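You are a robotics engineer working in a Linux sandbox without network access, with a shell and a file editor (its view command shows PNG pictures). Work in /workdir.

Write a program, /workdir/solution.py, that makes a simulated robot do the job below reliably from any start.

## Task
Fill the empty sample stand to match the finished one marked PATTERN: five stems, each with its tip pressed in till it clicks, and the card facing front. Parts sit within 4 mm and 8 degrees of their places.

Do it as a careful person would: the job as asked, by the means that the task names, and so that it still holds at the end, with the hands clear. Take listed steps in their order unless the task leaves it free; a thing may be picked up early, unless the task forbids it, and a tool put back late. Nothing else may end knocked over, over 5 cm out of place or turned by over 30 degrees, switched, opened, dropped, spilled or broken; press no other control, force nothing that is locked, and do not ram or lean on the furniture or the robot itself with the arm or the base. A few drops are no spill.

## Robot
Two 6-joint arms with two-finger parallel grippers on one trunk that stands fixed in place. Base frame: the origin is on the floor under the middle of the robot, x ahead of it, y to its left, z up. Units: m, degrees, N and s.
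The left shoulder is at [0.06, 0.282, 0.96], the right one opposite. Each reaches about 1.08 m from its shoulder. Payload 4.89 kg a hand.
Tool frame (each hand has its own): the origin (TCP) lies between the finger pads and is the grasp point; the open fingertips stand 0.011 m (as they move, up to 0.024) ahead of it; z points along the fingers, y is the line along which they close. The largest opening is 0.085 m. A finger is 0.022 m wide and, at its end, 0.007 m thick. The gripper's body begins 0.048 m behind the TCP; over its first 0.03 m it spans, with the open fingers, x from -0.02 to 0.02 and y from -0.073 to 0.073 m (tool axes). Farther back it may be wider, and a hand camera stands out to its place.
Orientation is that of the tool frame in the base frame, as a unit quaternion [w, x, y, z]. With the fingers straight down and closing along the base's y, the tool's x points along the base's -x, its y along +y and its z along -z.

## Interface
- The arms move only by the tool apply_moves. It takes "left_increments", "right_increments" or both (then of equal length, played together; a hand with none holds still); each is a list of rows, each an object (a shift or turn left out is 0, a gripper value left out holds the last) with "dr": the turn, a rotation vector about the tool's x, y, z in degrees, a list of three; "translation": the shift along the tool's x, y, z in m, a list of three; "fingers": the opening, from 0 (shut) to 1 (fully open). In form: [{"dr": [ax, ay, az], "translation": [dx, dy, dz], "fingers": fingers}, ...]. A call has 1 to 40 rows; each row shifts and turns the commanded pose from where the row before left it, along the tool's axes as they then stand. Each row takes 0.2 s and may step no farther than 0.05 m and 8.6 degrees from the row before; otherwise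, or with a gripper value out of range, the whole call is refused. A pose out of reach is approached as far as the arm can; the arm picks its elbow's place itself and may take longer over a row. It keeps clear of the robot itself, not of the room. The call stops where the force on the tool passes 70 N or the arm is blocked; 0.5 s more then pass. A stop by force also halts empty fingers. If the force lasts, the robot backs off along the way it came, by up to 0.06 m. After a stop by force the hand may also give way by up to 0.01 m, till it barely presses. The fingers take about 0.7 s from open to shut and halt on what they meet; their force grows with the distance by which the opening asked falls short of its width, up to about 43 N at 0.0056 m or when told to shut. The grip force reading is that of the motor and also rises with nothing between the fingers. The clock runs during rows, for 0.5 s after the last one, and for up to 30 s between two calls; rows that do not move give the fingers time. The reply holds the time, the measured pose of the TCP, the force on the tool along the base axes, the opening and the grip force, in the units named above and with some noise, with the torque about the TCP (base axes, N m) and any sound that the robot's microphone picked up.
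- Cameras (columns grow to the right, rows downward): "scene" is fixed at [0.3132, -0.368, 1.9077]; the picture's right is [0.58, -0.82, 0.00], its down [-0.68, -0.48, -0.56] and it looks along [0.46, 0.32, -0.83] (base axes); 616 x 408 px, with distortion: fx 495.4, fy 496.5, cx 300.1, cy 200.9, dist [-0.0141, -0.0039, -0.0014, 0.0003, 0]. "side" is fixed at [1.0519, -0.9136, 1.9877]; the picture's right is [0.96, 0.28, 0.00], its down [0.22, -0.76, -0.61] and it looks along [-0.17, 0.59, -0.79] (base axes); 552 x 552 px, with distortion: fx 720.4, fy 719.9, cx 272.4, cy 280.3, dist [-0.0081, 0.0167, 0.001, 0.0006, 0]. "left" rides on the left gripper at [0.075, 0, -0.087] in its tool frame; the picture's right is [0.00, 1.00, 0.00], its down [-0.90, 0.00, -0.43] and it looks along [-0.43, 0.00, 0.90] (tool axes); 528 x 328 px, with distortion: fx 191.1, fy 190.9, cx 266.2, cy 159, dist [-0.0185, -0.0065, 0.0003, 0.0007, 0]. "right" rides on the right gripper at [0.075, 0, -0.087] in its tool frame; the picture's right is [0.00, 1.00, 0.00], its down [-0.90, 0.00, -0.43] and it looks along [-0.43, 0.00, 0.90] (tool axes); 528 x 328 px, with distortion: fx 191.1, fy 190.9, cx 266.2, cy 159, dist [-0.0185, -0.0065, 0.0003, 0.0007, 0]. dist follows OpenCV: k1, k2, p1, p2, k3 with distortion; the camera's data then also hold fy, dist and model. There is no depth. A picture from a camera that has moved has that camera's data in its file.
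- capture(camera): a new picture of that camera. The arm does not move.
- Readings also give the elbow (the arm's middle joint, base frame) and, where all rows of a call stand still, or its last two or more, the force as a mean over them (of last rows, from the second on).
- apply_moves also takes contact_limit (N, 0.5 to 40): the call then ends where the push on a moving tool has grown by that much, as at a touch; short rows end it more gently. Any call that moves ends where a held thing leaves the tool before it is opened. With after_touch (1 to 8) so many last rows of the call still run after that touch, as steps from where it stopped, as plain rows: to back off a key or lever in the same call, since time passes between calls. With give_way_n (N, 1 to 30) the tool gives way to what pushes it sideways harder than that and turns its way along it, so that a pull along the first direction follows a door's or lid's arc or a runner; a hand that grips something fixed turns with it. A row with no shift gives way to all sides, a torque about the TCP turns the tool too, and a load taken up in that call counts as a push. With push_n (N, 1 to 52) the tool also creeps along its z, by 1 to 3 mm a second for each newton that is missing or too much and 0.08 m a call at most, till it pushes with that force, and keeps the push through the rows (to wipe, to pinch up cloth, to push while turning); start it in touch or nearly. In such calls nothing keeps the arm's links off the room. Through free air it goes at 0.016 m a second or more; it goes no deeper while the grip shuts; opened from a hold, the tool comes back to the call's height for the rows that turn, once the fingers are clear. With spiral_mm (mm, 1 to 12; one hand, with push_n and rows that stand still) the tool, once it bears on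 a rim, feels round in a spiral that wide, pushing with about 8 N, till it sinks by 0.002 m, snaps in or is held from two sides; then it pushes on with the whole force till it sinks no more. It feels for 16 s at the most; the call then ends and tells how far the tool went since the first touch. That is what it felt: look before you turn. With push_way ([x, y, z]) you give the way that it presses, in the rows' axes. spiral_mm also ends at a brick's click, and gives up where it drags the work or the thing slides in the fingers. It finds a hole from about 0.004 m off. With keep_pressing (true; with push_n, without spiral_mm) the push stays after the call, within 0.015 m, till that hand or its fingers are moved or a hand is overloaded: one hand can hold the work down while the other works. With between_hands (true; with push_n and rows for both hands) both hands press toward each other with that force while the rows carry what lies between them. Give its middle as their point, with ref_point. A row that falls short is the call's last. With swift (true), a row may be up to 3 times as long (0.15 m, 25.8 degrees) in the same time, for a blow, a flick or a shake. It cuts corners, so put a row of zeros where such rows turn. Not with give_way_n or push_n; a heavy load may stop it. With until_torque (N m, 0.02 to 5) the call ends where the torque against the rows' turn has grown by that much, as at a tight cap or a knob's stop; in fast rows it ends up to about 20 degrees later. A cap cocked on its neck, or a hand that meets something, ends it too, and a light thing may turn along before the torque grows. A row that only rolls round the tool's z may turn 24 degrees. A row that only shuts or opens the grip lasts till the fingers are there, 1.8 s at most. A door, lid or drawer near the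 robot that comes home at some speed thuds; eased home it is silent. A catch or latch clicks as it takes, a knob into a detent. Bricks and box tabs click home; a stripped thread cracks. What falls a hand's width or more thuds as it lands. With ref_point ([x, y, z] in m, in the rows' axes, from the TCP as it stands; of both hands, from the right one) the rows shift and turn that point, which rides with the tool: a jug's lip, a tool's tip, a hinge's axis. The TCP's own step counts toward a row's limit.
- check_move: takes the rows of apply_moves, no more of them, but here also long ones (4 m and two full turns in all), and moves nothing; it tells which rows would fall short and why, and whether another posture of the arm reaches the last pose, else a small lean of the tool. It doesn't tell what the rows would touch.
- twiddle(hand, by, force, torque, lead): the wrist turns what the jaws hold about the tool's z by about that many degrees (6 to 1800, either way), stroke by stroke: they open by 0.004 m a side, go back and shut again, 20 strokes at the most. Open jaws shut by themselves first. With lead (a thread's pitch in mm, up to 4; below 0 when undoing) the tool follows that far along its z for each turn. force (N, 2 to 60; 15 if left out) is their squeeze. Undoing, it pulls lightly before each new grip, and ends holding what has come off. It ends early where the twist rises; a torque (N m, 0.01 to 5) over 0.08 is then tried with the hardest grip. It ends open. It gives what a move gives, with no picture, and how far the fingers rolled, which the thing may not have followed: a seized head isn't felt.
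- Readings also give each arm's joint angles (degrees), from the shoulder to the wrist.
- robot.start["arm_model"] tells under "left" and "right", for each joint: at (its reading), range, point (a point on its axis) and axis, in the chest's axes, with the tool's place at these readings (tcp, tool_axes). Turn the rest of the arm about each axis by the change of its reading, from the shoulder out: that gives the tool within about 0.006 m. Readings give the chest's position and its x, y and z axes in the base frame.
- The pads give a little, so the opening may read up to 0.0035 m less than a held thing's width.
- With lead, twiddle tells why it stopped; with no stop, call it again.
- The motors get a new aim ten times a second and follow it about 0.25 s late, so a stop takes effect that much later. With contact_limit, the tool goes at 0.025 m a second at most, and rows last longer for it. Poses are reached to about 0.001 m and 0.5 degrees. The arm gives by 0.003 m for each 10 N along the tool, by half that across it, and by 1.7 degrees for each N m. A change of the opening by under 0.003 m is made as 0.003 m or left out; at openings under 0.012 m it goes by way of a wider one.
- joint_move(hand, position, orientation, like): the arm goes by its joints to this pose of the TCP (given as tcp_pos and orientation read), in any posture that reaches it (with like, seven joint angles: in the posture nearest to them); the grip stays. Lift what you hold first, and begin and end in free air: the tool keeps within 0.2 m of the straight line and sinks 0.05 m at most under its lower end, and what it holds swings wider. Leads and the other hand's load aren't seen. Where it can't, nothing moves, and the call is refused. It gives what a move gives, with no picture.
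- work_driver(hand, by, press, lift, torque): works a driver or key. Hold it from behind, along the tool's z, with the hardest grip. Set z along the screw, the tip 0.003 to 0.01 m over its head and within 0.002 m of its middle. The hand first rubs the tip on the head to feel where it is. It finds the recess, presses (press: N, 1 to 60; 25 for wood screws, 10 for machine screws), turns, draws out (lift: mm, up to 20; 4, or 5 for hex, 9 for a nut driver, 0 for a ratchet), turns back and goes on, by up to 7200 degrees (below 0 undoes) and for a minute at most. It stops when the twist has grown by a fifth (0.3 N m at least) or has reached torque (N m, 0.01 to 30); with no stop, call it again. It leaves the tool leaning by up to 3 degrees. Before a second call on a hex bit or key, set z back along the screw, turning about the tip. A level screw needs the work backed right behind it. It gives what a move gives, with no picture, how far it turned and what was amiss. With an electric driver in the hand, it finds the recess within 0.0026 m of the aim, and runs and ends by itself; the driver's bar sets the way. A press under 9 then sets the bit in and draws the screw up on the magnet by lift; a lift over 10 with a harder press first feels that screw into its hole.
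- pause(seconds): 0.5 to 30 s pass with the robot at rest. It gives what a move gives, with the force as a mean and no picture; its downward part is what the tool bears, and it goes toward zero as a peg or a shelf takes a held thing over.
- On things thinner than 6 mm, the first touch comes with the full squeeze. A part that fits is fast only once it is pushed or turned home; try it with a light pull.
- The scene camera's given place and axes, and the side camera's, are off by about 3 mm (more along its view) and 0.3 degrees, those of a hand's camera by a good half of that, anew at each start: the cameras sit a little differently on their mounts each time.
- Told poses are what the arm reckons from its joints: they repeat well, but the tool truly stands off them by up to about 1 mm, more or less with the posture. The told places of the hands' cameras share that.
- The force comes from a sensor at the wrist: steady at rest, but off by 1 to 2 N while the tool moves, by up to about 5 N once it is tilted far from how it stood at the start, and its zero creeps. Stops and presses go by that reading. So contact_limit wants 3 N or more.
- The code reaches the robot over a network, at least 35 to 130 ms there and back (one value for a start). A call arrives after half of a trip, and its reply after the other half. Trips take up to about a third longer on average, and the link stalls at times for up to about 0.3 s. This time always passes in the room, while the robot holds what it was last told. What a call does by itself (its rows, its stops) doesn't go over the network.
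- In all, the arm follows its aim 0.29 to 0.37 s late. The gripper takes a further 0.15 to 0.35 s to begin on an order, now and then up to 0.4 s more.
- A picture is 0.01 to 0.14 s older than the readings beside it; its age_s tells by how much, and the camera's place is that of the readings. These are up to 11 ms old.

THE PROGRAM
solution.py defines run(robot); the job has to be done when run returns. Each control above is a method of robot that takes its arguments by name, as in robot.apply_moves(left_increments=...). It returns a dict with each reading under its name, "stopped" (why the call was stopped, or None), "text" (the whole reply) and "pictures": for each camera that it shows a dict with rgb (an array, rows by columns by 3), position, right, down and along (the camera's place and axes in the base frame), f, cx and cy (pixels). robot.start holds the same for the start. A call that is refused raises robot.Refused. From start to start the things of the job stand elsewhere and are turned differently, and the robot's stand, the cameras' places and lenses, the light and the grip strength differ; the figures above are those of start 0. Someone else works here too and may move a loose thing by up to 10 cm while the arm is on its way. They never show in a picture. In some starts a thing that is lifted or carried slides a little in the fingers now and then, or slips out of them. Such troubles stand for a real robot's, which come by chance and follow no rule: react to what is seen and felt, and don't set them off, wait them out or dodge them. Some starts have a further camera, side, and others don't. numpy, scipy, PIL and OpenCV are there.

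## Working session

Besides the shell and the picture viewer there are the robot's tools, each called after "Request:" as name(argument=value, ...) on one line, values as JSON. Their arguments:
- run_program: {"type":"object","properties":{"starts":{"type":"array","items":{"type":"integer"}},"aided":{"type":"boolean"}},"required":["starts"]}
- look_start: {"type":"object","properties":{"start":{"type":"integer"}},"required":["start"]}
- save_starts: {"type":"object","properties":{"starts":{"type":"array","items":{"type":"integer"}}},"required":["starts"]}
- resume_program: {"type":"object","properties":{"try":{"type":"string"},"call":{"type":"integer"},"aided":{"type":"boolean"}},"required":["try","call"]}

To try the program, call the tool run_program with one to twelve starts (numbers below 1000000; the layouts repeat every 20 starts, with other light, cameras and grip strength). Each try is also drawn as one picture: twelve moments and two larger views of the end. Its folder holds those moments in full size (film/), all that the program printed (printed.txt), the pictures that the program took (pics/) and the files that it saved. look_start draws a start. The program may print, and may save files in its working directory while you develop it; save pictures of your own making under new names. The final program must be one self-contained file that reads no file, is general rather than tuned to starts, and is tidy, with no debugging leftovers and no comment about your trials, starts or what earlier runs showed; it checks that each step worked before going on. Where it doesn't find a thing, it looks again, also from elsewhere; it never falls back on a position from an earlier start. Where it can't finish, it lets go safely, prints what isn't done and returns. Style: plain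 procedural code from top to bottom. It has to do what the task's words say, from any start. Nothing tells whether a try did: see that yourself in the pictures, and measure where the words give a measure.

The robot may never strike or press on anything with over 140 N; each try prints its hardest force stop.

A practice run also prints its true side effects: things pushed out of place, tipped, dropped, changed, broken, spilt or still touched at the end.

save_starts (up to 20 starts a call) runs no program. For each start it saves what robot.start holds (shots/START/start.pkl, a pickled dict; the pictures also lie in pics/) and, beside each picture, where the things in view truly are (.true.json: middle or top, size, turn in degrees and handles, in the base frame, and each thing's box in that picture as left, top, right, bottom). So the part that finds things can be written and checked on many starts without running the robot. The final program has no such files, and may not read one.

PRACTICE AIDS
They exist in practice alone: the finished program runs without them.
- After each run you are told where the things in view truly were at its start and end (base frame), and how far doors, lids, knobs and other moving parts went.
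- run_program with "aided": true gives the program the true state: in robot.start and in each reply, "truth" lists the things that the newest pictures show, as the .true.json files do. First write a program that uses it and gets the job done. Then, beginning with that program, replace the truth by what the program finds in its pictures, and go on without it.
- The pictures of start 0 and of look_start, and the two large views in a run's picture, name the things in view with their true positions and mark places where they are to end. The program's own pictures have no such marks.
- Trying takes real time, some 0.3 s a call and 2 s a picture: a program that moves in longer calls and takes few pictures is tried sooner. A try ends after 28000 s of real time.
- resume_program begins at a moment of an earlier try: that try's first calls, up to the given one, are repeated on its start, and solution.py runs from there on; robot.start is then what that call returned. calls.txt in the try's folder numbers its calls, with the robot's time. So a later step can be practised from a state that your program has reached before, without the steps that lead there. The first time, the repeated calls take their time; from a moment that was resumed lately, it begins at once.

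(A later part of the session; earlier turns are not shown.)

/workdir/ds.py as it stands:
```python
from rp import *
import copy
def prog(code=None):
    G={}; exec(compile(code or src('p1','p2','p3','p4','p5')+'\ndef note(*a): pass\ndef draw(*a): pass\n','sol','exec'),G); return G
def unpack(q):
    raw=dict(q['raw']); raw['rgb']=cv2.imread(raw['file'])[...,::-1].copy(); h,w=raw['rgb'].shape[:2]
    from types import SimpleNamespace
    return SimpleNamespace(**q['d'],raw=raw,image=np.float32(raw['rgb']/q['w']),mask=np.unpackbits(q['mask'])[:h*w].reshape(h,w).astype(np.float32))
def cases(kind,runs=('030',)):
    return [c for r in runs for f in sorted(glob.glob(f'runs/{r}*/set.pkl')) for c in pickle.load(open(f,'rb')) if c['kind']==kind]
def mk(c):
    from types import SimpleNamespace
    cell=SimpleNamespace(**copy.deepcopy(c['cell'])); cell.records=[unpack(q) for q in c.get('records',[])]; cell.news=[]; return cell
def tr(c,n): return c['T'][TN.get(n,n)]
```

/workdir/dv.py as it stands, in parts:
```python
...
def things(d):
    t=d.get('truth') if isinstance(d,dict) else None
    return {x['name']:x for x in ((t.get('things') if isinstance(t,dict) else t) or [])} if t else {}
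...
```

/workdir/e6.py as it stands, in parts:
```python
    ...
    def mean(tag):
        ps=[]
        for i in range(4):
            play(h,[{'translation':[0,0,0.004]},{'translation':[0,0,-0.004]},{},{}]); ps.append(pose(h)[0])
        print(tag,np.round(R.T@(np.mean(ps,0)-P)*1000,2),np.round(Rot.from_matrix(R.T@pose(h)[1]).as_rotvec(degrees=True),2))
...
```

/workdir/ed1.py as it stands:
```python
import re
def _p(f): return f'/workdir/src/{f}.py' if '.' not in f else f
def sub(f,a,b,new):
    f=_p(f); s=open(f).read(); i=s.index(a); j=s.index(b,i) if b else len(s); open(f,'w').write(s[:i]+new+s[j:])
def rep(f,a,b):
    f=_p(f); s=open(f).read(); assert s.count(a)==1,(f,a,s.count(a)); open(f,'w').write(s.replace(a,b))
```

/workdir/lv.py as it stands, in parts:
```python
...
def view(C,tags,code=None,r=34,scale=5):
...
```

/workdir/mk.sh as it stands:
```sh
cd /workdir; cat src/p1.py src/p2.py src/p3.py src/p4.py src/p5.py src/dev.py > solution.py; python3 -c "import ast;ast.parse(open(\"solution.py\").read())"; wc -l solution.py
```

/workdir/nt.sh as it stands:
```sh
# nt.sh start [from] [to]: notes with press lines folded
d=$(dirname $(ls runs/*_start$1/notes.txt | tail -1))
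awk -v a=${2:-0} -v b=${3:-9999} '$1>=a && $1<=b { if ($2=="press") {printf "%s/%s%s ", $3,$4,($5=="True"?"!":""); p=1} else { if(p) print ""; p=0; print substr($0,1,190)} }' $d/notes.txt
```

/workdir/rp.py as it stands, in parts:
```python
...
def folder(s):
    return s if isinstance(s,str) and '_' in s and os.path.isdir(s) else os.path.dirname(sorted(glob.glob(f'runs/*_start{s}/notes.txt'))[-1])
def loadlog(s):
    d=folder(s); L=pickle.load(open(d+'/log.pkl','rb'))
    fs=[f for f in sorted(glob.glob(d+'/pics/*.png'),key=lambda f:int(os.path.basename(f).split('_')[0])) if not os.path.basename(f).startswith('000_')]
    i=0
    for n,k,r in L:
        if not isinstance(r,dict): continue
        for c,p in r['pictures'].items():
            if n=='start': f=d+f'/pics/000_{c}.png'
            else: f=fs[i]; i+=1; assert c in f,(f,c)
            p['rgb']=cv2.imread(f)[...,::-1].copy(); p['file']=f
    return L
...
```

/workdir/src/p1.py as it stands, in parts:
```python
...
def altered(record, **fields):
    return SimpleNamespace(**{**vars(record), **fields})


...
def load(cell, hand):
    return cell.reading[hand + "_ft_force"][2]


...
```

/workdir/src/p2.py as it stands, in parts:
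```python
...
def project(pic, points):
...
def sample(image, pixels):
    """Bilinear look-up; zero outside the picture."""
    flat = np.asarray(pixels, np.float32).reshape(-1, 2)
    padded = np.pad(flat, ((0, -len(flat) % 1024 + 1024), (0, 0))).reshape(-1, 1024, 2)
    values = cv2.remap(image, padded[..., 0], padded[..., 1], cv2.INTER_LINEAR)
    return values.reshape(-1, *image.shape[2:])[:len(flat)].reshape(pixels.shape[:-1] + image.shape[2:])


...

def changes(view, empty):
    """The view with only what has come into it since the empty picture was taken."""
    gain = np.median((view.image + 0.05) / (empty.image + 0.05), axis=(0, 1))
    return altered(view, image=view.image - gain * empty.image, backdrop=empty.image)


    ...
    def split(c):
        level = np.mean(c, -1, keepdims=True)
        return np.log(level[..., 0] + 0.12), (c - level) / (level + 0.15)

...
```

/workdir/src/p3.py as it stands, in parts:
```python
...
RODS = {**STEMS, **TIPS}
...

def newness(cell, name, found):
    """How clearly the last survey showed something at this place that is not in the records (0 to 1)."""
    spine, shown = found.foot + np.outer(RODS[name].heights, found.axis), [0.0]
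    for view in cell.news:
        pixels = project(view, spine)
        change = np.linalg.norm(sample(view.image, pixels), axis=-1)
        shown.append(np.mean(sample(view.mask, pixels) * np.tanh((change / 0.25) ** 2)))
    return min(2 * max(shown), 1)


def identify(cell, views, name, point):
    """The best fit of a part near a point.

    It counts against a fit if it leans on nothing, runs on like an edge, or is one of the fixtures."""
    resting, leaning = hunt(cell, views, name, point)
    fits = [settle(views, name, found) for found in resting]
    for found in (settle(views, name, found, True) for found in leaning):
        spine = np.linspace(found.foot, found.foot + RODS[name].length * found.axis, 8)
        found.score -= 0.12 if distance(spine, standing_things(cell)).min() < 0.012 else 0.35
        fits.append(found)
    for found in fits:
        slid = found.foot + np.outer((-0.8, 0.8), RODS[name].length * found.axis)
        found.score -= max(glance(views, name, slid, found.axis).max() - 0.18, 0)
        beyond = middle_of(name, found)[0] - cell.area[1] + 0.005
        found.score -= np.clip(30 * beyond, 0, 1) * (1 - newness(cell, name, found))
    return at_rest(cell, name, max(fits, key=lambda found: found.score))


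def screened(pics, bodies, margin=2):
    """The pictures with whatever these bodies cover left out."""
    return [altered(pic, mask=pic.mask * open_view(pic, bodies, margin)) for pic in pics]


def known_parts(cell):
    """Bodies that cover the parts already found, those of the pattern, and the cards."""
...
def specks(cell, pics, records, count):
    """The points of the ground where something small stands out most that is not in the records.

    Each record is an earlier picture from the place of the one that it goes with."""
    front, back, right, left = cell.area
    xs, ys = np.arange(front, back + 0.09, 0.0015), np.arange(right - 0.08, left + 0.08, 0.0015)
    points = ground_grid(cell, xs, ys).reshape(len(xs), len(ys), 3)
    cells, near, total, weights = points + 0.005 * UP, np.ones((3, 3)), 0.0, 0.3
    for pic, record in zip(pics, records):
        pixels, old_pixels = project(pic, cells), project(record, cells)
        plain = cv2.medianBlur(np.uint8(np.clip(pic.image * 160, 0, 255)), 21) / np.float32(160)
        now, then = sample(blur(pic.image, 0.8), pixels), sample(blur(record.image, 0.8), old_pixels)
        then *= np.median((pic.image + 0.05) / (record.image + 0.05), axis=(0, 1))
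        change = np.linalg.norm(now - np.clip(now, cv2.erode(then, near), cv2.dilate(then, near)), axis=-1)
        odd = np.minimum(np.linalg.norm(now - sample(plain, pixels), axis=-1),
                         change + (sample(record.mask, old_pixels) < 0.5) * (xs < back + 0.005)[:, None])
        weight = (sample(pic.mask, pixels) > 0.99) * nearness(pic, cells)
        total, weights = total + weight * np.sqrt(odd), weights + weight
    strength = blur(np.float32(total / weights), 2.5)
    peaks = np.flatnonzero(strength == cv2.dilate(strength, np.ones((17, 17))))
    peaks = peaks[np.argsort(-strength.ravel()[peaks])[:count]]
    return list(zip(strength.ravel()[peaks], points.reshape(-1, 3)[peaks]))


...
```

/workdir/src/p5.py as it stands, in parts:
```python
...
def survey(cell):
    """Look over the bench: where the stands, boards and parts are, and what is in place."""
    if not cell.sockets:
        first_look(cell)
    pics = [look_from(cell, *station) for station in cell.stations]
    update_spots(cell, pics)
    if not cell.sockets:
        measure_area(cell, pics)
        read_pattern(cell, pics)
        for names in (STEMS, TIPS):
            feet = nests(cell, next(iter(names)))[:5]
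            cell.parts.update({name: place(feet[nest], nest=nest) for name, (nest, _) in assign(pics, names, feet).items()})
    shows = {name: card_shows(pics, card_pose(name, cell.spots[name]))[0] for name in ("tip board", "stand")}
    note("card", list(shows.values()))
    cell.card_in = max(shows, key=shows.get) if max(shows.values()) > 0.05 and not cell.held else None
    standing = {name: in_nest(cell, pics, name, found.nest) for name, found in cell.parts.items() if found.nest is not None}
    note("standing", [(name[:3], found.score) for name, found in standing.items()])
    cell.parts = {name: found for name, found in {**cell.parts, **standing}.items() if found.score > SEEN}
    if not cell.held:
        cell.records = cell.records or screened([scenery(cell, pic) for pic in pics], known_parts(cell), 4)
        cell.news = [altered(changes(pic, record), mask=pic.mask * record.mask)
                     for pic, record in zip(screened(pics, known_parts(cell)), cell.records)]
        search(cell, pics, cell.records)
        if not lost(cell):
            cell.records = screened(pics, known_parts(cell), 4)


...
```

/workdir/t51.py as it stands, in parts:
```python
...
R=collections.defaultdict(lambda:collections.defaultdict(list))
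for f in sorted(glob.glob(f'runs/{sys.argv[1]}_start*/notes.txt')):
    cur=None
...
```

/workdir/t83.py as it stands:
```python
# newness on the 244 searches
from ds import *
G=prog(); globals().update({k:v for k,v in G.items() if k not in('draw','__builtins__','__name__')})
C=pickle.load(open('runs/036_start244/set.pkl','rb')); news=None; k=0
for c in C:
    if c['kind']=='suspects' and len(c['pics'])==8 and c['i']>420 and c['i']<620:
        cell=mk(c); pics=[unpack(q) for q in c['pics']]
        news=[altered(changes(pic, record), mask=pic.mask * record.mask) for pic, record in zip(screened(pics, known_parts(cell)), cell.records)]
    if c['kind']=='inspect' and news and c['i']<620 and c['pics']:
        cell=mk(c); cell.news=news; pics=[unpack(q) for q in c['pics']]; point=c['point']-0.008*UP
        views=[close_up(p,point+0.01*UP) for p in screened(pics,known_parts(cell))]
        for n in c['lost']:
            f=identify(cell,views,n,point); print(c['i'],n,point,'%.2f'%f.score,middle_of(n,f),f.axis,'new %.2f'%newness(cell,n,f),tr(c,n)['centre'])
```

View /workdir/v/a.png

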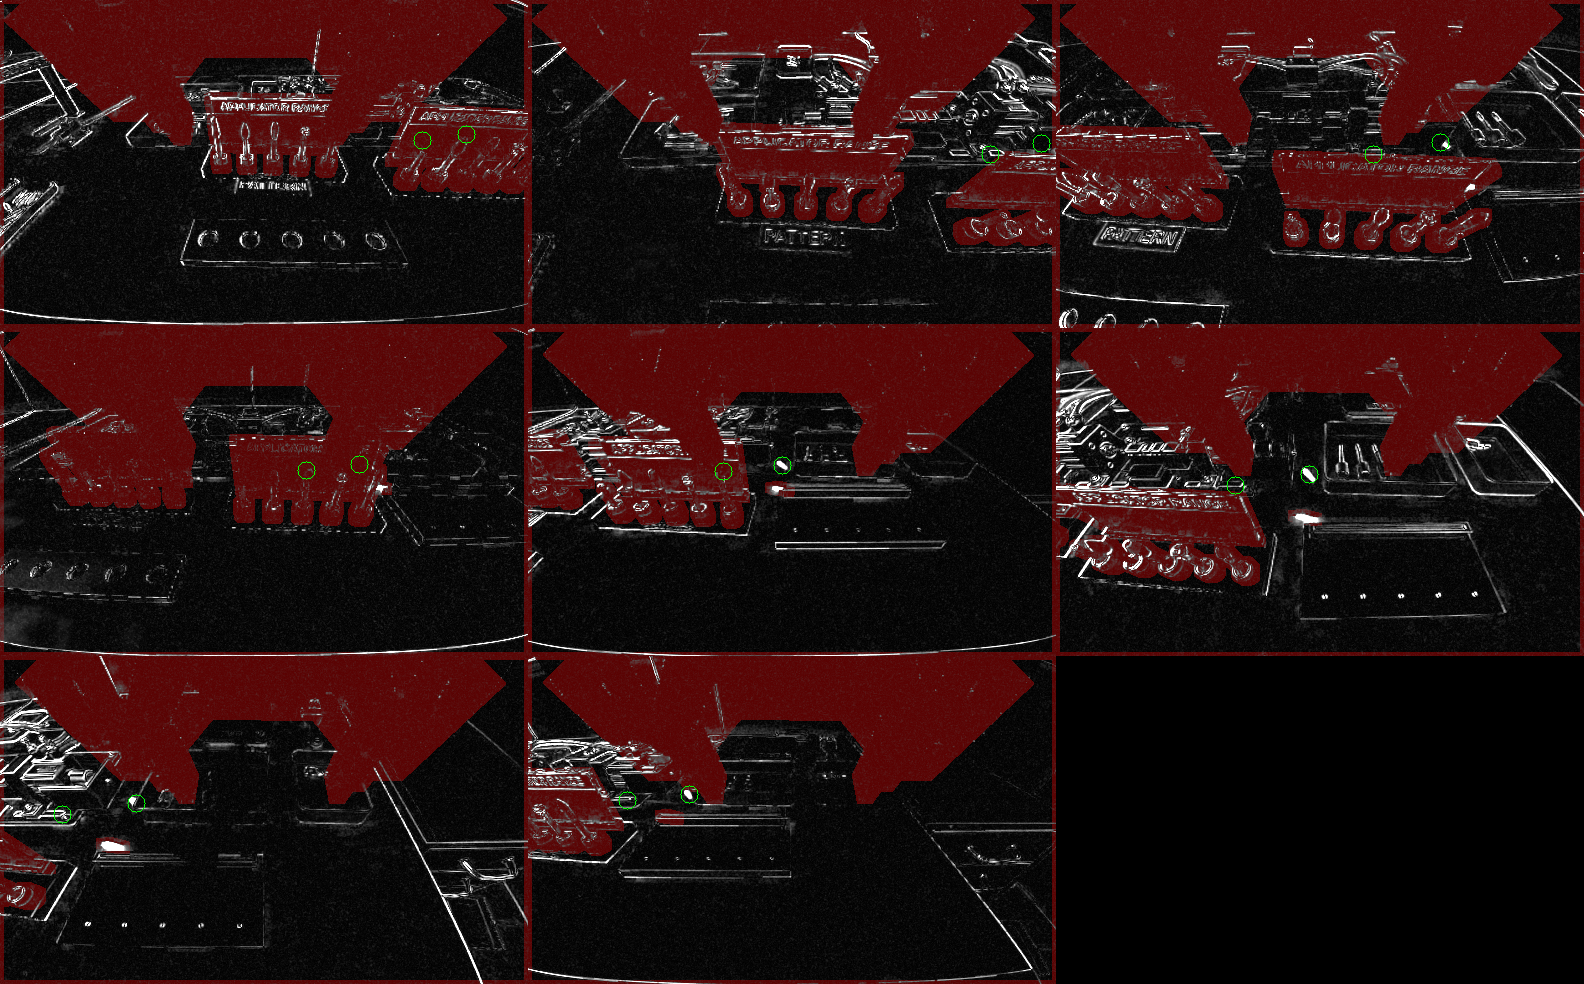

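```bash
cd /workdir; export OMP_NUM_THREADS=1 OPENBLAS_NUM_THREADS=1; python3 - <<'E'
from ed1 import *
sub('p3','def newness(cell','def identify(','''def novelty(pic, record):
    """A picture of how far each pixel lies outside the colours that an earlier one has round it."""
    then, near = record.image * gain_between(pic, record), np.ones((3, 3))
    excess = pic.image - np.clip(pic.image, cv2.erode(then, near), cv2.dilate(then, near))
    return altered(pic, image=np.float32(np.linalg.norm(excess, axis=-1) * pic.mask * record.mask))


def newness(cell, name, found):
    """How clearly the last survey showed something at this place that is not in the records (0 to 1)."""
    spine = found.foot + np.outer(RODS[name].heights, found.axis)
    shown = [np.tanh((sample(view.image, project(view, spine)) / 0.2) ** 2).mean() for view in cell.news]
    return min(2 * max(shown, default=0), 1)


''')
rep('p2','''def changes(view, empty):
    """The view with only what has come into it since the empty picture was taken."""
    gain = np.median((view.image + 0.05) / (empty.image + 0.05), axis=(0, 1))
    return altered(view, image=view.image - gain * empty.image, backdrop=empty.image)''','''def gain_between(pic, earlier):
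    return np.median((pic.image + 0.05) / (earlier.image + 0.05), axis=(0, 1))


def changes(view, empty):
    """The view with only what has come into it since the empty picture was taken."""
    return altered(view, image=view.image - gain_between(view, empty) * empty.image, backdrop=empty.image)''')
rep('p3','then *= np.median((pic.image + 0.05) / (record.image + 0.05), axis=(0, 1))','then *= gain_between(pic, record)')
rep('p5','''        cell.news = [altered(changes(pic, record), mask=pic.mask * record.mask)
                     for pic, record in zip(screened(pics, known_parts(cell)), cell.records)]
''','''        cell.news = list(map(novelty, screened(pics, known_parts(cell)), cell.records))
''')
rep('t83.py','news=[altered(changes(pic, record), mask=pic.mask * record.mask) for pic, record in zip(screened(pics, known_parts(cell)), cell.records)]','news=list(map(novelty, screened(pics, known_parts(cell)), cell.records))')
E
sh mk.sh; python3 t83.py
```

```text
2131 solution.py
436 mascara brush [ 1.021 -0.119  0.75 ] 1.23 [ 1.015 -0.125  0.754] [ 0.827  0.558 -0.07 ] new 1.00 [1.02, -0.122, 0.754]
443 mascara brush [0.907 0.127 0.769] 0.57 [0.893 0.134 0.774] [ 0.992 -0.105 -0.07 ] new 0.01 [1.02, -0.122, 0.754]
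451 mascara brush [ 0.966 -0.03   0.75 ] 0.70 [ 0.995 -0.003  0.754] [ 0.091  0.993 -0.07 ] new 0.04 [1.02, -0.122, 0.754]
457 mascara brush [0.934 0.411 0.769] 0.63 [0.949 0.414 0.754] [-0.99  0.12 -0.07] new 0.00 [1.02, -0.122, 0.754]
483 mascara brush [0.93  0.148 0.75 ] 0.68 [0.894 0.135 0.798] [-0.624  0.106  0.774] new 0.27 [1.02, -0.122, 0.754]
489 mascara brush [0.931 0.124 0.75 ] 0.51 [0.913 0.113 0.774] [-0.156  0.985 -0.07 ] new 0.01 [1.02, -0.122, 0.754]
495 mascara brush [0.889 0.175 0.75 ] 0.59 [0.914 0.198 0.754] [-0.977  0.202 -0.07 ] new 1.00 [1.02, -0.122, 0.754]
501 mascara brush [0.963 0.427 0.75 ] 0.78 [0.951 0.397 0.765] [ 0.233 -0.816 -0.528] new 0.00 [1.02, -0.122, 0.754]
539 mascara brush [1.006 0.219 0.75 ] 0.52 [0.995 0.224 0.754] [ 0.188  0.98  -0.07 ] new 0.57 [1.02, -0.122, 0.754]
547 mascara brush [ 0.969 -0.029  0.75 ] 0.60 [ 0.991 -0.     0.761] [-0.061 -0.998  0.004] new 0.00 [1.02, -0.122, 0.754]
553 mascara brush [0.894 0.124 0.769] 0.55 [0.865 0.136 0.754] [-0.995 -0.068 -0.07 ] new 0.09 [1.02, -0.122, 0.754]
559 mascara brush [0.933 0.411 0.769] 0.61 [0.949 0.414 0.754] [-0.991  0.111 -0.07 ] new 0.00 [1.02, -0.122, 0.754]
585 mascara brush [0.93  0.148 0.75 ] 0.73 [0.89  0.136 0.8  ] [ 0.71  -0.138 -0.691] new 0.08 [1.02, -0.122, 0.754]
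589 mascara brush [0.93  0.126 0.75 ] 0.90 [0.901 0.139 0.763] [ 0.742 -0.314 -0.593] new 0.00 [1.02, -0.122, 0.754]
595 mascara brush [0.952 0.426 0.75 ] 0.65 [0.953 0.399 0.764] [-0.067  0.938  0.341] new 0.00 [1.02, -0.122, 0.754]
601 mascara brush [0.873 0.417 0.75 ] 0.52 [0.888 0.4   0.774] [ 0.021  0.997 -0.07 ] new 0.04 [1.02, -0.122, 0.754]
```

Request:
run_program(starts=[248,249,250,251,252,253,254,255,256,257], aided=true)

```text
start 248: the program ran to its end; ended at 963 s after 464 calls; force stops 0; side effects: none; picture: runs/037_start248/film.png
truly, at the start (base frame, m): empty sample stand middle [0.855, 0.007, 0.765], turned -85.0 degrees; header card middle [0.854, -0.232, 0.808], turned -89.0 degrees; pink sample stem middle [0.717, 0.243, 0.784], turned -91.0 degrees; white sample stem middle [0.718, 0.381, 0.784], turned -91.0 degrees; blue sample stem middle [0.716, 0.197, 0.784], turned -91.0 degrees; gold sample stem middle [0.717, 0.335, 0.784], turned -91.0 degrees; green sample stem middle [0.717, 0.289, 0.784], turned -91.0 degrees; mascara brush middle [0.743, -0.296, 0.754], turned -157.0 degrees; tip board middle [0.814, -0.233, 0.765], turned -89.0 degrees; stem board middle [0.717, 0.289, 0.756], turned -91.0 degrees
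truly, at the end (base frame, m): empty sample stand middle [0.855, 0.005, 0.765], turned -86.0 degrees; header card middle [0.874, 0.006, 0.813], turned -86.0 degrees; pink sample stem middle [0.835, 0.088, 0.785], turned -131.0 degrees; white sample stem middle [0.839, 0.045, 0.785], turned -101.0 degrees; blue sample stem middle [0.842, 0.003, 0.785], turned -101.0 degrees; gold sample stem middle [0.845, -0.038, 0.785], turned -101.0 degrees; green sample stem middle [0.848, -0.08, 0.785], turned -101.0 degrees; mascara brush middle [0.835, 0.088, 0.824], turned 28.0 degrees; silicone tip middle [0.839, 0.046, 0.821], turned -38.0 degrees; large flocked tip middle [0.842, 0.004, 0.822], turned -39.0 degrees; lip brush middle [0.848, -0.08, 0.824], turned -153.0 degrees; stem board middle [0.717, 0.29, 0.756], turned -91.0 degrees; tip tray middle [0.745, 0.669, 0.757], turned 0.0 degrees
truly, parts that move: right press trigger slides from 0 (shut) to 3 (open) mm: -0 at the start, -0 to -0 on the way, -0 at the end; staking pin slides from 0 (shut) to 6 (open) mm: -0 at the start, -0 to -0 on the way, -0 at the end; right press air lever turns from 90 (shut) to 0 (open) degrees: 0 at the start, 0 to 0 on the way, 0 at the end; kitchen scale tare button slides from 0 (shut) to 2 (open) mm: -0 at the start, -0 to -0 on the way, -0 at the end
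The stand matches the pattern.

start 249: the program ran to its end; ended at 1035 s after 515 calls; force stops 0; side effects: none; picture: runs/037_start249/film.png
truly, at the start (base frame, m): empty sample stand middle [0.763, -0.012, 0.765], turned -83.0 degrees; header card middle [0.806, -0.28, 0.808], turned -90.0 degrees; pink sample stem middle [0.666, 0.195, 0.784], turned -79.0 degrees; white sample stem middle [0.639, 0.331, 0.784], turned -79.0 degrees; blue sample stem middle [0.675, 0.149, 0.784], turned -79.0 degrees; gold sample stem middle [0.648, 0.285, 0.784], turned -79.0 degrees; green sample stem middle [0.657, 0.24, 0.784], turned -79.0 degrees; mascara brush middle [0.655, 0.011, 0.754], turned 132.0 degrees; silicone tip middle [0.694, -0.44, 0.756], turned 35.0 degrees; large flocked tip middle [0.668, -0.385, 0.755], turned -144.0 degrees; steel ball tip middle [0.731, -0.28, 0.771], turned -90.0 degrees; lip brush middle [0.653, -0.317, 0.754], turned -146.0 degrees; pattern stand middle [0.787, 0.283, 0.803], turned -95.0 degrees; stem board middle [0.657, 0.24, 0.756], turned -79.0 degrees; applicator wand middle [0.909, 0.436, 0.763], turned 179.0 degrees; applicator wand middle [0.933, 0.438, 0.763], turned -176.0 degrees
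truly, at the end (base frame, m): empty sample stand middle [0.764, -0.013, 0.765], turned -83.0 degrees; header card middle [0.786, -0.011, 0.813], turned -83.0 degrees; pink sample stem middle [0.74, 0.069, 0.785], turned -116.0 degrees; white sample stem middle [0.745, 0.027, 0.785], turned -86.0 degrees; blue sample stem middle [0.75, -0.014, 0.785], turned -85.0 degrees; gold sample stem middle [0.755, -0.056, 0.785], turned -86.0 degrees; green sample stem middle [0.761, -0.098, 0.785], turned -82.0 degrees; mascara brush middle [0.74, 0.069, 0.824], turned -147.0 degrees; silicone tip middle [0.745, 0.027, 0.821], turned 149.0 degrees; large flocked tip middle [0.75, -0.014, 0.822], turned -147.0 degrees; steel ball tip middle [0.755, -0.056, 0.819], turned -38.0 degrees; lip brush middle [0.761, -0.098, 0.824], turned -148.0 degrees; flocked tip middle [0.687, 0.603, 0.757], turned -111.0 degrees; tip tray middle [0.695, 0.619, 0.757], turned 0.0 degrees; flocked tip middle [0.738, 0.608, 0.757], turned -75.0 degrees; mobile phone middle [0.7, 0.7, 0.754], turned -87.0 degrees
truly, parts that move: right press trigger slides from 0 (shut) to 3 (open) mm: -0 at the start, -0 to -0 on the way, -0 at the end; staking pin slides from 0 (shut) to 6 (open) mm: -0 at the start, -0 to -0 on the way, -0 at the end
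Setback: the lip brush has not clicked
The stand matches the pattern.

start 250: the program ran to its end; ended at 808 s after 424 calls; force stops 0; side effects: none; picture: runs/037_start250/film.png
truly, at the start (base frame, m): empty sample stand middle [0.699, -0.056, 0.765], turned -87.0 degrees; header card middle [0.757, -0.348, 0.808], turned -86.0 degrees; pink sample stem middle [0.617, 0.146, 0.784], turned -88.0 degrees; white sample stem middle [0.612, 0.284, 0.784], turned -88.0 degrees; blue sample stem middle [0.618, 0.099, 0.784], turned -88.0 degrees; gold sample stem middle [0.614, 0.238, 0.784], turned -88.0 degrees; green sample stem middle [0.615, 0.192, 0.784], turned -88.0 degrees; mascara brush middle [0.776, -0.121, 0.754], turned -123.0 degrees; silicone tip middle [0.709, -0.483, 0.756], turned -6.0 degrees; large flocked tip middle [0.685, -0.395, 0.774], turned -86.0 degrees; steel ball tip middle [0.682, -0.354, 0.771], turned -86.0 degrees; stem board middle [0.615, 0.192, 0.756], turned -88.0 degrees; pattern stand middle [0.739, 0.226, 0.803], turned -83.0 degrees; tip board middle [0.717, -0.351, 0.765], turned -86.0 degrees; finished wand middle [0.897, -0.281, 0.763], turned 88.0 degrees; staking pin middle [0.885, 0.089, 0.796], slid to -0.0 (shut 0.0, open 0.006)
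truly, at the end (base frame, m): empty sample stand middle [0.7, -0.055, 0.765], turned -87.0 degrees; header card middle [0.724, -0.054, 0.813], turned -87.0 degrees; pink sample stem middle [0.681, 0.028, 0.785], turned -131.0 degrees; white sample stem middle [0.683, -0.014, 0.785], turned -101.0 degrees; blue sample stem middle [0.686, -0.056, 0.785], turned -100.0 degrees; gold sample stem middle [0.688, -0.098, 0.785], turned -99.0 degrees; green sample stem middle [0.691, -0.14, 0.785], turned -83.0 degrees; mascara brush middle [0.681, 0.028, 0.824], turned -150.0 degrees; silicone tip middle [0.683, -0.014, 0.821], turned 162.0 degrees; large flocked tip middle [0.686, -0.056, 0.822], turned -37.0 degrees; steel ball tip middle [0.688, -0.098, 0.819], turned -36.0 degrees; lip brush middle [0.691, -0.14, 0.824], turned -109.0 degrees; tip tray middle [0.645, 0.569, 0.757], turned 0.0 degrees; flocked tip middle [0.684, 0.567, 0.757], turned -81.0 degrees; flocked tip middle [0.687, 0.558, 0.757], turned -75.0 degrees; flocked tip middle [0.689, 0.579, 0.757], turned -78.0 degrees
truly, parts that move: staking pin slides from 0 (shut) to 6 (open) mm: -0 at the start, -0 to -0 on the way, -0 at the end; right press trigger slides from 0 (shut) to 3 (open) mm: -0 at the start, -0 to -0 on the way, -0 at the end
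The stand matches the pattern.

start 251: the program ran to its end; ended at 828 s after 402 calls; force stops 0; side effects: none; picture: runs/037_start251/film.png
truly, at the start (base frame, m): empty sample stand middle [0.884, 0.022, 0.765], turned -76.0 degrees; header card middle [0.899, -0.241, 0.808], turned -87.0 degrees; pink sample stem middle [0.761, 0.255, 0.784], turned -78.0 degrees; white sample stem middle [0.733, 0.391, 0.784], turned -78.0 degrees; blue sample stem middle [0.77, 0.21, 0.784], turned -78.0 degrees; gold sample stem middle [0.742, 0.345, 0.784], turned -78.0 degrees; green sample stem middle [0.751, 0.3, 0.784], turned -78.0 degrees; mascara brush middle [0.879, -0.45, 0.754], turned -137.0 degrees; silicone tip middle [0.828, -0.329, 0.773], turned -87.0 degrees; large flocked tip middle [0.826, -0.287, 0.774], turned -87.0 degrees; steel ball tip middle [0.824, -0.245, 0.771], turned -87.0 degrees; lip brush middle [0.754, -0.04, 0.754], turned -114.0 degrees; stem board middle [0.751, 0.3, 0.756], turned -78.0 degrees; tip board middle [0.859, -0.243, 0.765], turned -87.0 degrees; pattern stand middle [0.903, 0.331, 0.803], turned -85.0 degrees
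truly, at the end (base frame, m): empty sample stand middle [0.882, 0.022, 0.765], turned -77.0 degrees; header card middle [0.903, 0.027, 0.813], turned -77.0 degrees; pink sample stem middle [0.85, 0.1, 0.785], turned -110.0 degrees; white sample stem middle [0.859, 0.059, 0.785], turned -81.0 degrees; blue sample stem middle [0.868, 0.019, 0.785], turned -80.0 degrees; gold sample stem middle [0.877, -0.022, 0.785], turned -77.0 degrees; green sample stem middle [0.887, -0.063, 0.785], turned -78.0 degrees; mascara brush middle [0.85, 0.101, 0.824], turned 170.0 degrees; silicone tip middle [0.859, 0.06, 0.821], turned -28.0 degrees; large flocked tip middle [0.868, 0.019, 0.822], turned -29.0 degrees; steel ball tip middle [0.877, -0.022, 0.819], turned -29.0 degrees; lip brush middle [0.887, -0.063, 0.824], turned -120.0 degrees; stem board middle [0.751, 0.3, 0.756], turned -78.0 degrees
truly, parts that move: right press trigger slides from 0 (shut) to 3 (open) mm: -0 at the start, -0 to -0 on the way, -0 at the end; staking pin slides from 0 (shut) to 6 (open) mm: -0 at the start, -0 to -0 on the way, -0 at the end
The stand matches the pattern.

start 252: the program ran to its end; ended at 823 s after 413 calls; force stops 0; side effects: none; picture: runs/037_start252/film.png
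truly, at the start (base frame, m): empty sample stand middle [0.768, -0.098, 0.765], turned -97.0 degrees; header card middle [0.801, -0.341, 0.808], turned -83.0 degrees; pink sample stem middle [0.64, 0.172, 0.784], turned -113.0 degrees; white sample stem middle [0.695, 0.299, 0.784], turned -113.0 degrees; blue sample stem middle [0.622, 0.13, 0.784], turned -113.0 degrees; gold sample stem middle [0.677, 0.257, 0.784], turned -113.0 degrees; green sample stem middle [0.659, 0.214, 0.784], turned -113.0 degrees; mascara brush middle [0.704, 0.073, 0.754], turned 113.0 degrees; silicone tip middle [0.737, -0.434, 0.773], turned -83.0 degrees; large flocked tip middle [0.732, -0.392, 0.774], turned -83.0 degrees; steel ball tip middle [0.727, -0.35, 0.771], turned -83.0 degrees; lip brush middle [0.671, -0.101, 0.754], turned -127.0 degrees; stem board middle [0.659, 0.214, 0.756], turned -113.0 degrees; pattern stand middle [0.809, 0.176, 0.803], turned -91.0 degrees; tip board middle [0.761, -0.346, 0.765], turned -83.0 degrees; applicator wand middle [0.909, 0.386, 0.763], turned 179.0 degrees
truly, at the end (base frame, m): empty sample stand middle [0.769, -0.098, 0.765], turned -98.0 degrees; header card middle [0.791, -0.102, 0.813], turned -98.0 degrees; pink sample stem middle [0.768, -0.012, 0.785], turned -169.0 degrees; white sample stem middle [0.762, -0.054, 0.785], turned -138.0 degrees; blue sample stem middle [0.756, -0.096, 0.785], turned -138.0 degrees; gold sample stem middle [0.75, -0.137, 0.785], turned -136.0 degrees; green sample stem middle [0.744, -0.179, 0.785], turned -137.0 degrees; mascara brush middle [0.768, -0.012, 0.824], turned 146.0 degrees; silicone tip middle [0.762, -0.054, 0.821], turned -65.0 degrees; large flocked tip middle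 [0.756, -0.096, 0.822], turned -45.0 degrees; steel ball tip middle [0.75, -0.137, 0.819], turned -45.0 degrees; lip brush middle [0.744, -0.179, 0.824], turned -121.0 degrees; tip tray middle [0.695, 0.569, 0.757], turned 0.0 degrees; mobile phone middle [0.7, 0.65, 0.754], turned -87.0 degrees; tip board middle [0.762, -0.346, 0.765], turned -83.0 degrees; stem board middle [0.659, 0.214, 0.756], turned -113.0 degrees
truly, parts that move: right press trigger slides from 0 (shut) to 3 (open) mm: -0 at the start, -0 to -0 on the way, -0 at the end; staking pin slides from 0 (shut) to 6 (open) mm: -0 at the start, -0 to -0 on the way, -0 at the end
The stand matches the pattern.

start 253: the program ran to its end; ended at 853 s after 419 calls; force stops 0; side effects: none; picture: runs/037_start253/film.png
truly, at the start (base frame, m): empty sample stand middle [0.803, -0.083, 0.765], turned -79.0 degrees; header card middle [0.806, -0.38, 0.808], turned -90.0 degrees; pink sample stem middle [0.667, 0.096, 0.784], turned -93.0 degrees; white sample stem middle [0.675, 0.234, 0.784], turned -93.0 degrees; blue sample stem middle [0.665, 0.05, 0.784], turned -93.0 degrees; gold sample stem middle [0.672, 0.188, 0.784], turned -93.0 degrees; green sample stem middle [0.67, 0.142, 0.784], turned -93.0 degrees; mascara brush middle [0.609, -0.273, 0.754], turned 154.0 degrees; silicone tip middle [0.646, -0.533, 0.756], turned -129.0 degrees; large flocked tip middle [0.731, -0.422, 0.774], turned -90.0 degrees; steel ball tip middle [0.731, -0.38, 0.771], turned -90.0 degrees; lip brush middle [0.698, -0.523, 0.754], turned -40.0 degrees; stem board middle [0.67, 0.142, 0.756], turned -93.0 degrees; pattern stand middle [0.793, 0.171, 0.803], turned -99.0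 degrees; tip board middle [0.766, -0.38, 0.765], turned -90.0 degrees; applicator wand middle [0.909, 0.336, 0.763], turned 179.0 degrees
truly, at the end (base frame, m): empty sample stand middle [0.804, -0.083, 0.765], turned -79.0 degrees; header card middle [0.827, -0.079, 0.813], turned -79.0 degrees; pink sample stem middle [0.774, -0.003, 0.785], turned -127.0 degrees; white sample stem middle [0.782, -0.045, 0.785], turned -97.0 degrees; blue sample stem middle [0.79, -0.086, 0.785], turned -96.0 degrees; gold sample stem middle [0.798, -0.127, 0.785], turned -97.0 degrees; green sample stem middle [0.807, -0.168, 0.785], turned -96.0 degrees; mascara brush middle [0.774, -0.003, 0.824], turned -140.0 degrees; silicone tip middle [0.782, -0.045, 0.821], turned -101.0 degrees; large flocked tip middle [0.79, -0.086, 0.822], turned -34.0 degrees; lip brush middle [0.806, -0.168, 0.824], turned -56.0 degrees; tip tray middle [0.695, 0.519, 0.757], turned 0.0 degrees; mobile phone middle [0.7, 0.6, 0.754], turned -87.0 degrees; flocked tip middle [0.734, 0.517, 0.757], turned -81.0 degrees; flocked tip middle [0.737, 0.508, 0.757], turned -75.0 degrees; flocked tip middle [0.739, 0.529, 0.757], turned -78.0 degrees
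truly, parts that move: right press trigger slides from 0 (shut) to 3 (open) mm: -0 at the start, -0 to -0 on the way, -0 at the end; staking pin slides from 0 (shut) to 6 (open) mm: -0 at the start, -0 to -0 on the way, -0 at the end
Setback: the lip brush slipped out of the fingers
The stand matches the pattern.

start 254: the program ran to its end; ended at 780 s after 389 calls; force stops 0; side effects: none; picture: runs/037_start254/film.png
truly, at the start (base frame, m): empty sample stand middle [0.849, 0.088, 0.765], turned -78.0 degrees; header card middle [0.854, -0.173, 0.808], turned -99.0 degrees; pink sample stem middle [0.731, 0.299, 0.784], turned -90.0 degrees; white sample stem middle [0.731, 0.437, 0.784], turned -90.0 degrees; blue sample stem middle [0.731, 0.252, 0.784], turned -90.0 degrees; gold sample stem middle [0.731, 0.391, 0.784], turned -90.0 degrees; green sample stem middle [0.731, 0.345, 0.784], turned -90.0 degrees; mascara brush middle [0.694, -0.131, 0.754], turned 120.0 degrees; silicone tip middle [0.692, -0.326, 0.756], turned -19.0 degrees; large flocked tip middle [0.773, -0.202, 0.774], turned -99.0 degrees; steel ball tip middle [0.78, -0.161, 0.771], turned -99.0 degrees; lip brush middle [0.861, -0.343, 0.754], turned -120.0 degrees; tip board middle [0.814, -0.167, 0.765], turned -99.0 degrees; stem board middle [0.731, 0.345, 0.756], turned -90.0 degrees; finished wand middle [0.997, -0.164, 0.763], turned 92.0 degrees; finished wand middle [0.997, -0.197, 0.763], turned 96.0 degrees
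truly, at the end (base frame, m): empty sample stand middle [0.849, 0.088, 0.765], turned -78.0 degrees; header card middle [0.873, 0.094, 0.813], turned -78.0 degrees; pink sample stem middle [0.818, 0.168, 0.785], turned -123.0 degrees; white sample stem middle [0.826, 0.127, 0.785], turned -93.0 degrees; blue sample stem middle [0.835, 0.085, 0.785], turned -93.0 degrees; gold sample stem middle [0.844, 0.045, 0.785], turned -93.0 degrees; green sample stem middle [0.853, 0.003, 0.785], turned -93.0 degrees; mascara brush middle [0.818, 0.168, 0.824], turned -104.0 degrees; silicone tip middle [0.826, 0.127, 0.821], turned -128.0 degrees; large flocked tip middle [0.835, 0.085, 0.822], turned -44.0 degrees; steel ball tip middle [0.844, 0.045, 0.819], turned -43.0 degrees; lip brush middle [0.853, 0.003, 0.824], turned -110.0 degrees; stem board middle [0.731, 0.345, 0.756], turned -90.0 degrees; tip tray middle [0.745, 0.719, 0.757], turned 0.0 degrees
truly, parts that move: right press trigger slides from 0 (shut) to 3 (open) mm: -0 at the start, -0 to -0 on the way, -0 at the end; staking pin slides from 0 (shut) to 6 (open) mm: -0 at the start, -0 to -0 on the way, -0 at the end
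The stand matches the pattern.

start 255: the program ran to its end; ended at 728 s after 376 calls; force stops 0; side effects: none; picture: runs/037_start255/film.png
truly, at the start (base frame, m): empty sample stand middle [0.683, -0.082, 0.765], turned -100.0 degrees; header card middle [0.706, -0.33, 0.808], turned -90.0 degrees; pink sample stem middle [0.581, 0.149, 0.784], turned -90.0 degrees; white sample stem middle [0.581, 0.287, 0.784], turned -90.0 degrees; blue sample stem middle [0.581, 0.102, 0.784], turned -90.0 degrees; gold sample stem middle [0.581, 0.241, 0.784], turned -90.0 degrees; green sample stem middle [0.581, 0.195, 0.784], turned -90.0 degrees; mascara brush middle [0.509, -0.166, 0.754], turned 164.0 degrees; silicone tip middle [0.584, -0.5, 0.756], turned 88.0 degrees; large flocked tip middle [0.631, -0.372, 0.774], turned -90.0 degrees; steel ball tip middle [0.631, -0.33, 0.771], turned -90.0 degrees; lip brush middle [0.569, -0.349, 0.754], turned -154.0 degrees; pattern stand middle [0.673, 0.184, 0.803], turned -90.0 degrees; stem board middle [0.581, 0.195, 0.756], turned -90.0 degrees; applicator wand middle [0.809, 0.386, 0.763], turned 179.0 degrees; tip board middle [0.666, -0.33, 0.765], turned -90.0 degrees
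truly, at the end (base frame, m): empty sample stand middle [0.683, -0.083, 0.765], turned -101.0 degrees; header card middle [0.708, -0.087, 0.813], turned -101.0 degrees; pink sample stem middle [0.686, 0.003, 0.785], turned -117.0 degrees; white sample stem middle [0.678, -0.038, 0.785], turned -116.0 degrees; blue sample stem middle [0.669, -0.079, 0.785], turned -116.0 degrees; gold sample stem middle [0.661, -0.121, 0.785], turned -116.0 degrees; green sample stem middle [0.654, -0.162, 0.785], turned -116.0 degrees; mascara brush middle [0.686, 0.003, 0.824], turned -119.0 degrees; silicone tip middle [0.678, -0.038, 0.821], turned -123.0 degrees; large flocked tip middle [0.669, -0.079, 0.822], turned -56.0 degrees; steel ball tip middle [0.661, -0.121, 0.819], turned -56.0 degrees; lip brush middle [0.654, -0.162, 0.824], turned -169.0 degrees; tip tray middle [0.595, 0.569, 0.757], turned 0.0 degrees; flocked tip middle [0.634, 0.567, 0.757], turned -81.0 degrees; flocked tip middle [0.637, 0.558, 0.757], turned -75.0 degrees; flocked tip middle [0.639, 0.579, 0.757], turned -78.0 degrees
truly, parts that move: right press trigger slides from 0 (shut) to 3 (open) mm: -0 at the start, -0 to -0 on the way, -0 at the end; staking pin slides from 0 (shut) to 6 (open) mm: -0 at the start, -0 to -0 on the way, -0 at the end
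The stand matches the pattern.

start 256: the program ran to its end; ended at 780 s after 380 calls; force stops 0; side effects: none; picture: runs/037_start256/film.png
truly, at the start (base frame, m): empty sample stand middle [0.798, -0.066, 0.765], turned -72.0 degrees; header card middle [0.856, -0.33, 0.808], turned -90.0 degrees; pink sample stem middle [0.717, 0.143, 0.784], turned -74.0 degrees; white sample stem middle [0.679, 0.276, 0.784], turned -74.0 degrees; blue sample stem middle [0.73, 0.099, 0.784], turned -74.0 degrees; gold sample stem middle [0.692, 0.232, 0.784], turned -74.0 degrees; green sample stem middle [0.705, 0.187, 0.784], turned -74.0 degrees; mascara brush middle [0.667, -0.291, 0.754], turned 169.0 degrees; silicone tip middle [0.718, -0.471, 0.756], turned 75.0 degrees; large flocked tip middle [0.781, -0.372, 0.774], turned -90.0 degrees; steel ball tip middle [0.781, -0.33, 0.771], turned -90.0 degrees; lip brush middle [0.693, -0.142, 0.754], turned 88.0 degrees; tip board middle [0.816, -0.33, 0.765], turned -90.0 degrees; stem board middle [0.705, 0.187, 0.756], turned -74.0 degrees; finished wand middle [0.997, -0.347, 0.763], turned 96.0 degrees; finished wand middle [0.997, -0.314, 0.763], turned 92.0 degrees
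truly, at the end (base frame, m): empty sample stand middle [0.797, -0.067, 0.765], turned -73.0 degrees; header card middle [0.818, -0.061, 0.813], turned -73.0 degrees; pink sample stem middle [0.759, 0.009, 0.785], turned -98.0 degrees; white sample stem middle [0.771, -0.031, 0.785], turned -71.0 degrees; blue sample stem middle [0.784, -0.071, 0.785], turned -68.0 degrees; gold sample stem middle [0.795, -0.111, 0.785], turned -70.0 degrees; green sample stem middle [0.808, -0.152, 0.785], turned -70.0 degrees; mascara brush middle [0.759, 0.009, 0.824], turned -131.0 degrees; silicone tip middle [0.771, -0.031, 0.821], turned -131.0 degrees; large flocked tip middle [0.784, -0.071, 0.822], turned -28.0 degrees; steel ball tip middle [0.795, -0.111, 0.819], turned -28.0 degrees; lip brush middle [0.808, -0.152, 0.824], turned -91.0 degrees; flocked tip middle [0.737, 0.553, 0.757], turned -111.0 degrees; tip tray middle [0.745, 0.569, 0.757], turned 0.0 degrees; flocked tip middle [0.759, 0.555, 0.757], turned 54.0 degrees; mobile phone middle [0.75, 0.65, 0.754], turned -87.0 degrees
truly, parts that move: right press trigger slides from 0 (shut) to 3 (open) mm: -0 at the start, -0 to -0 on the way, -0 at the end; staking pin slides from 0 (shut) to 6 (open) mm: -0 at the start, -0 to -0 on the way, -0 at the end
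The stand matches the pattern.

start 257: the program ran to its end; ended at 898 s after 450 calls; force stops 0; side effects: none; picture: runs/037_start257/film.png
truly, at the start (base frame, m): empty sample stand middle [0.849, 0.047, 0.765], turned -77.0 degrees; header card middle [0.853, -0.234, 0.808], turned -87.0 degrees; pink sample stem middle [0.719, 0.252, 0.784], turned -88.0 degrees; white sample stem middle [0.714, 0.39, 0.784], turned -88.0 degrees; blue sample stem middle [0.721, 0.206, 0.784], turned -88.0 degrees; gold sample stem middle [0.716, 0.344, 0.784], turned -88.0 degrees; green sample stem middle [0.718, 0.298, 0.784], turned -88.0 degrees; mascara brush middle [0.724, 0.086, 0.754], turned -144.0 degrees; silicone tip middle [0.799, -0.361, 0.756], turned -86.0 degrees; large flocked tip middle [0.78, -0.28, 0.774], turned -87.0 degrees; steel ball tip middle [0.778, -0.238, 0.771], turned -87.0 degrees; lip brush middle [0.697, -0.227, 0.754], turned -151.0 degrees; stem board middle [0.718, 0.298, 0.756], turned -88.0 degrees; tip board middle [0.813, -0.236, 0.765], turned -87.0 degrees; pattern stand middle [0.854, 0.334, 0.803], turned -87.0 degrees; flocked tip middle [0.714, 0.679, 0.757], turned -67.0 degrees
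truly, at the end (base frame, m): empty sample stand middle [0.847, 0.046, 0.765], turned -77.0 degrees; header card middle [0.869, 0.05, 0.813], turned -77.0 degrees; pink sample stem middle [0.815, 0.125, 0.785], turned -102.0 degrees; white sample stem middle [0.825, 0.084, 0.785], turned -90.0 degrees; blue sample stem middle [0.834, 0.043, 0.785], turned -91.0 degrees; gold sample stem middle [0.843, 0.002, 0.785], turned -90.0 degrees; green sample stem middle [0.852, -0.039, 0.785], turned -67.0 degrees; mascara brush middle [0.815, 0.125, 0.824], turned 126.0 degrees; silicone tip middle [0.825, 0.084, 0.821], turned -20.0 degrees; large flocked tip middle [0.834, 0.043, 0.822], turned -29.0 degrees; steel ball tip middle [0.843, 0.002, 0.819], turned -29.0 degrees; lip brush middle [0.853, -0.039, 0.824], turned -100.0 degrees; stem board middle [0.718, 0.298, 0.756], turned -88.0 degrees; tip tray middle [0.745, 0.669, 0.757], turned 0.0 degrees; flocked tip middle [0.788, 0.658, 0.757], turned -75.0 degrees
truly, parts that move: right press trigger slides from 0 (shut) to 3 (open) mm: -0 at the start, -0 to -0 on the way, -0 at the end; staking pin slides from 0 (shut) to 6 (open) mm: -0 at the start, -0 to -0 on the way, -0 at the end
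Setback: the green stem slipped out of the fingers
The stand matches the pattern.
```

```bash
cd /workdir; export OMP_NUM_THREADS=1 OPENBLAS_NUM_THREADS=1; cat > ok.py <<'E'
# end state of aided runs against the pattern
from rp import *
PAIRS=[('pink sample stem','mascara brush',.824),('white sample stem','silicone tip',.821),('blue sample stem','large flocked tip',.822),('gold sample stem','steel ball tip',.819),('green sample stem','lip brush',.824)]
for d in sorted(glob.glob(f'runs/{sys.argv[1]}_start*')):
    if not os.path.exists(d+'/log.pkl'): print(d,'no log'); continue
    L=pickle.load(open(d+'/log.pkl','rb')); T={}; F={}
    for n,k,r in L:
        if isinstance(r,dict):
            for a,t in things(r).items(): T[a]=t; F.setdefault(a,t)
    s=T['empty sample stand']; a=np.radians(s['yaw']+90); R=np.array([[np.cos(a),-np.sin(a)],[np.sin(a),np.cos(a)]]); bad=[]; worst=0; tilt=0
    def chk(n,xy,z):
        global worst,tilt
        t=T[n]; e=np.r_[np.array(t['centre'][:2])-s['centre'][:2]-R@xy,t['centre'][2]-z]*1000; worst=max(worst,np.linalg.norm(e)); tilt=max(tilt,t['tilt'])
        if np.linalg.norm(e[:2])>3.5 or abs(e[2])>1.5 or t['tilt']>7: bad.append((n,e.round(0),t['tilt']))
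    for i,(st,tp,z) in enumerate(PAIRS):
        chk(st,[-.014,.042*(2-i)],.785); chk(tp,[-.014,.042*(2-i)],z)
    chk('header card',[.022,0],.813)
    mv=['%s %d'%(n,np.linalg.norm(np.subtract(T[n]['centre'],F[n]['centre']))*1000) for n in('empty sample stand','tip board','stem board','pattern stand') if np.linalg.norm(np.subtract(T[n]['centre'],F[n]['centre']))>0.006]
    N=open(d+'/notes.txt').read(); print(d[5:],'BAD' if bad else 'ok ',len(L),'worst %.1f tilt %d'%(worst,tilt),bad or '',mv or '',[l.split('SETBACK the ')[-1][:28] for l in N.split('\n') if 'SETBACK' in l],'pecks',N.count(' peck '),'rocks',N.count(' rock '))
E
python3 ok.py 037; grep -h " level " runs/037*/notes.txt | awk '{print $3}' | sort | uniq -c; sh nt.sh 249 | grep -B22 -A32 "has not clicked" | grep -v "found \|spot "
```

```text
037_start248 ok  465 worst 3.0 tilt 5   [] pecks 11 rocks 0
037_start249 ok  516 worst 0.7 tilt 0   ['lip brush has not clicked'] pecks 15 rocks 5
037_start250 ok  425 worst 2.0 tilt 3   [] pecks 16 rocks 0
037_start251 ok  403 worst 0.9 tilt 0   [] pecks 11 rocks 0
037_start252 ok  414 worst 1.5 tilt 1   [] pecks 13 rocks 0
037_start253 ok  420 worst 1.4 tilt 2   ['lip brush slipped out of the'] pecks 11 rocks 0
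037_start254 ok  390 worst 2.9 tilt 4   [] pecks 11 rocks 0
037_start255 ok  377 worst 3.4 tilt 5   [] pecks 11 rocks 0
037_start256 ok  381 worst 0.9 tilt 0   [] pecks 13 rocks 0
037_start257 ok  451 worst 1.1 tilt 0   ['green stem slipped out of th'] pecks 14 rocks 0
      2 125.0
     66 45.0
     14 55.0
      1 65.0
      4 75.0
     28 85.0
2.4/4.5 3.7/4.0 4.4/3.8 6.6/3.2 6.7/2.4 8.0/2.0 9.7/1.3 7.3/-1.5! 
355 sight lip brush 1.7 [-1.6 1.5 -0.000]
358 pick lip brush right False -0.427
359 width 7.1
360 lift -0.400 7.1
361 lift 0.200 7.1
362 lift 0.100 7.1
362 level 45.0
366 goal lip brush 0.365 0.444 [-0.566 0.528 -0.165] [-0.147 0.072 -0.000] [0.006 -0.043 -0.299]
369 held lip brush 1.4 0 0.691 [-2.7 0.505 1.0] [1.2 0.324 -0.000]
372 held lip brush 1.4 0 0.701 [-2.9 -0.707 0.888] [-0.862 0.782 -0.000]
375 held lip brush 1.4 0 0.712 [-3.0 -0.742 0.920] [-0.940 0.970 -0.000]
376 peck [0.000 0.000]
4.3/5.2 6.4/5.1 8.4/5.2 
382 peck [1.6 -0.400]
-0.100/3.5 0.000/2.5 0.400/1.6 2.7/1.3 4.5/0.749 5.2/-0.191 6.9/-0.359 8.9/-0.214 10.8/-0.281 13.2/-0.249 14.5/-0.309 
395 rock [-4.8 3.7 0.000] 14.6 -0.468 False
396 rock [9.5 -7.3 -0.000] 15.6 -0.290 False
397 rock [-1.1 8.4 0.000] 15.3 -0.124 False
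398 rock [-7.3 -9.5 0.000] 13.8 -0.692 False
15.9/-0.743 
400 rock [3.7 4.8 -0.000] 16.1 -0.550 False
402 SETBACK the lip brush has not clicked
421 card [0.232 0.005]
421 standing [[pin 0.536] [whi 0.574] [blu 0.627] [gol 0.505] [gre 0.535] [mas 0.409] [sil 0.534] [flo 0.594] [ste 0.517] [lip 0.025]]
421 suspects [[1.4 0.641 -0.083] [0.590 0.669 0.151] [0.579 0.660 0.195] [0.548 0.651 0.237] [0.482 0.641 0.334] [0.479 0.648 0.282]]
427 fits 3 [[lip 1.6]] lip brush [0.638 -0.076 0.754] [0.583 -0.810 0.052] None
429 sight lip brush 1.6 [-1.1 0.789 0.000]
432 pick lip brush right False 0.073
433 width 7.1
434 lift -0.500 7.1
435 lift -0.100 7.1
436 lift -0.100 7.1
436 level 45.0
440 goal lip brush 0.378 0.483 [0.204 0.221 -0.363] [-0.344 0.165 -0.000] [-0.087 0.096 -0.616]
443 held lip brush 1.5 0 0.671 [-2.0 0.022 0.930] [0.817 0.245 0.000]
446 held lip brush 1.4 0 0.667 [-2.2 0.032 0.817] [0.730 0.501 0.000]
447 peck [0.000 0.000]
2.8/5.6 6.6/5.3 8.8/5.3 
453 peck [1.6 -0.400]
4.1/5.3 6.5/5.2 8.5/5.1 
459 peck [-1.6 -0.400]
3.3/4.8 4.6/4.5 6.2/4.1 7.3/2.9 8.5/2.5 9.1/2.2 6.5/-0.762! 
472 sight card 0.700 [0.002 -0.002 0.081]
475 pick card right False 0.600
476 width 2.1
477 lift -1.1 2.1
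478 lift -1.1 2.1
```

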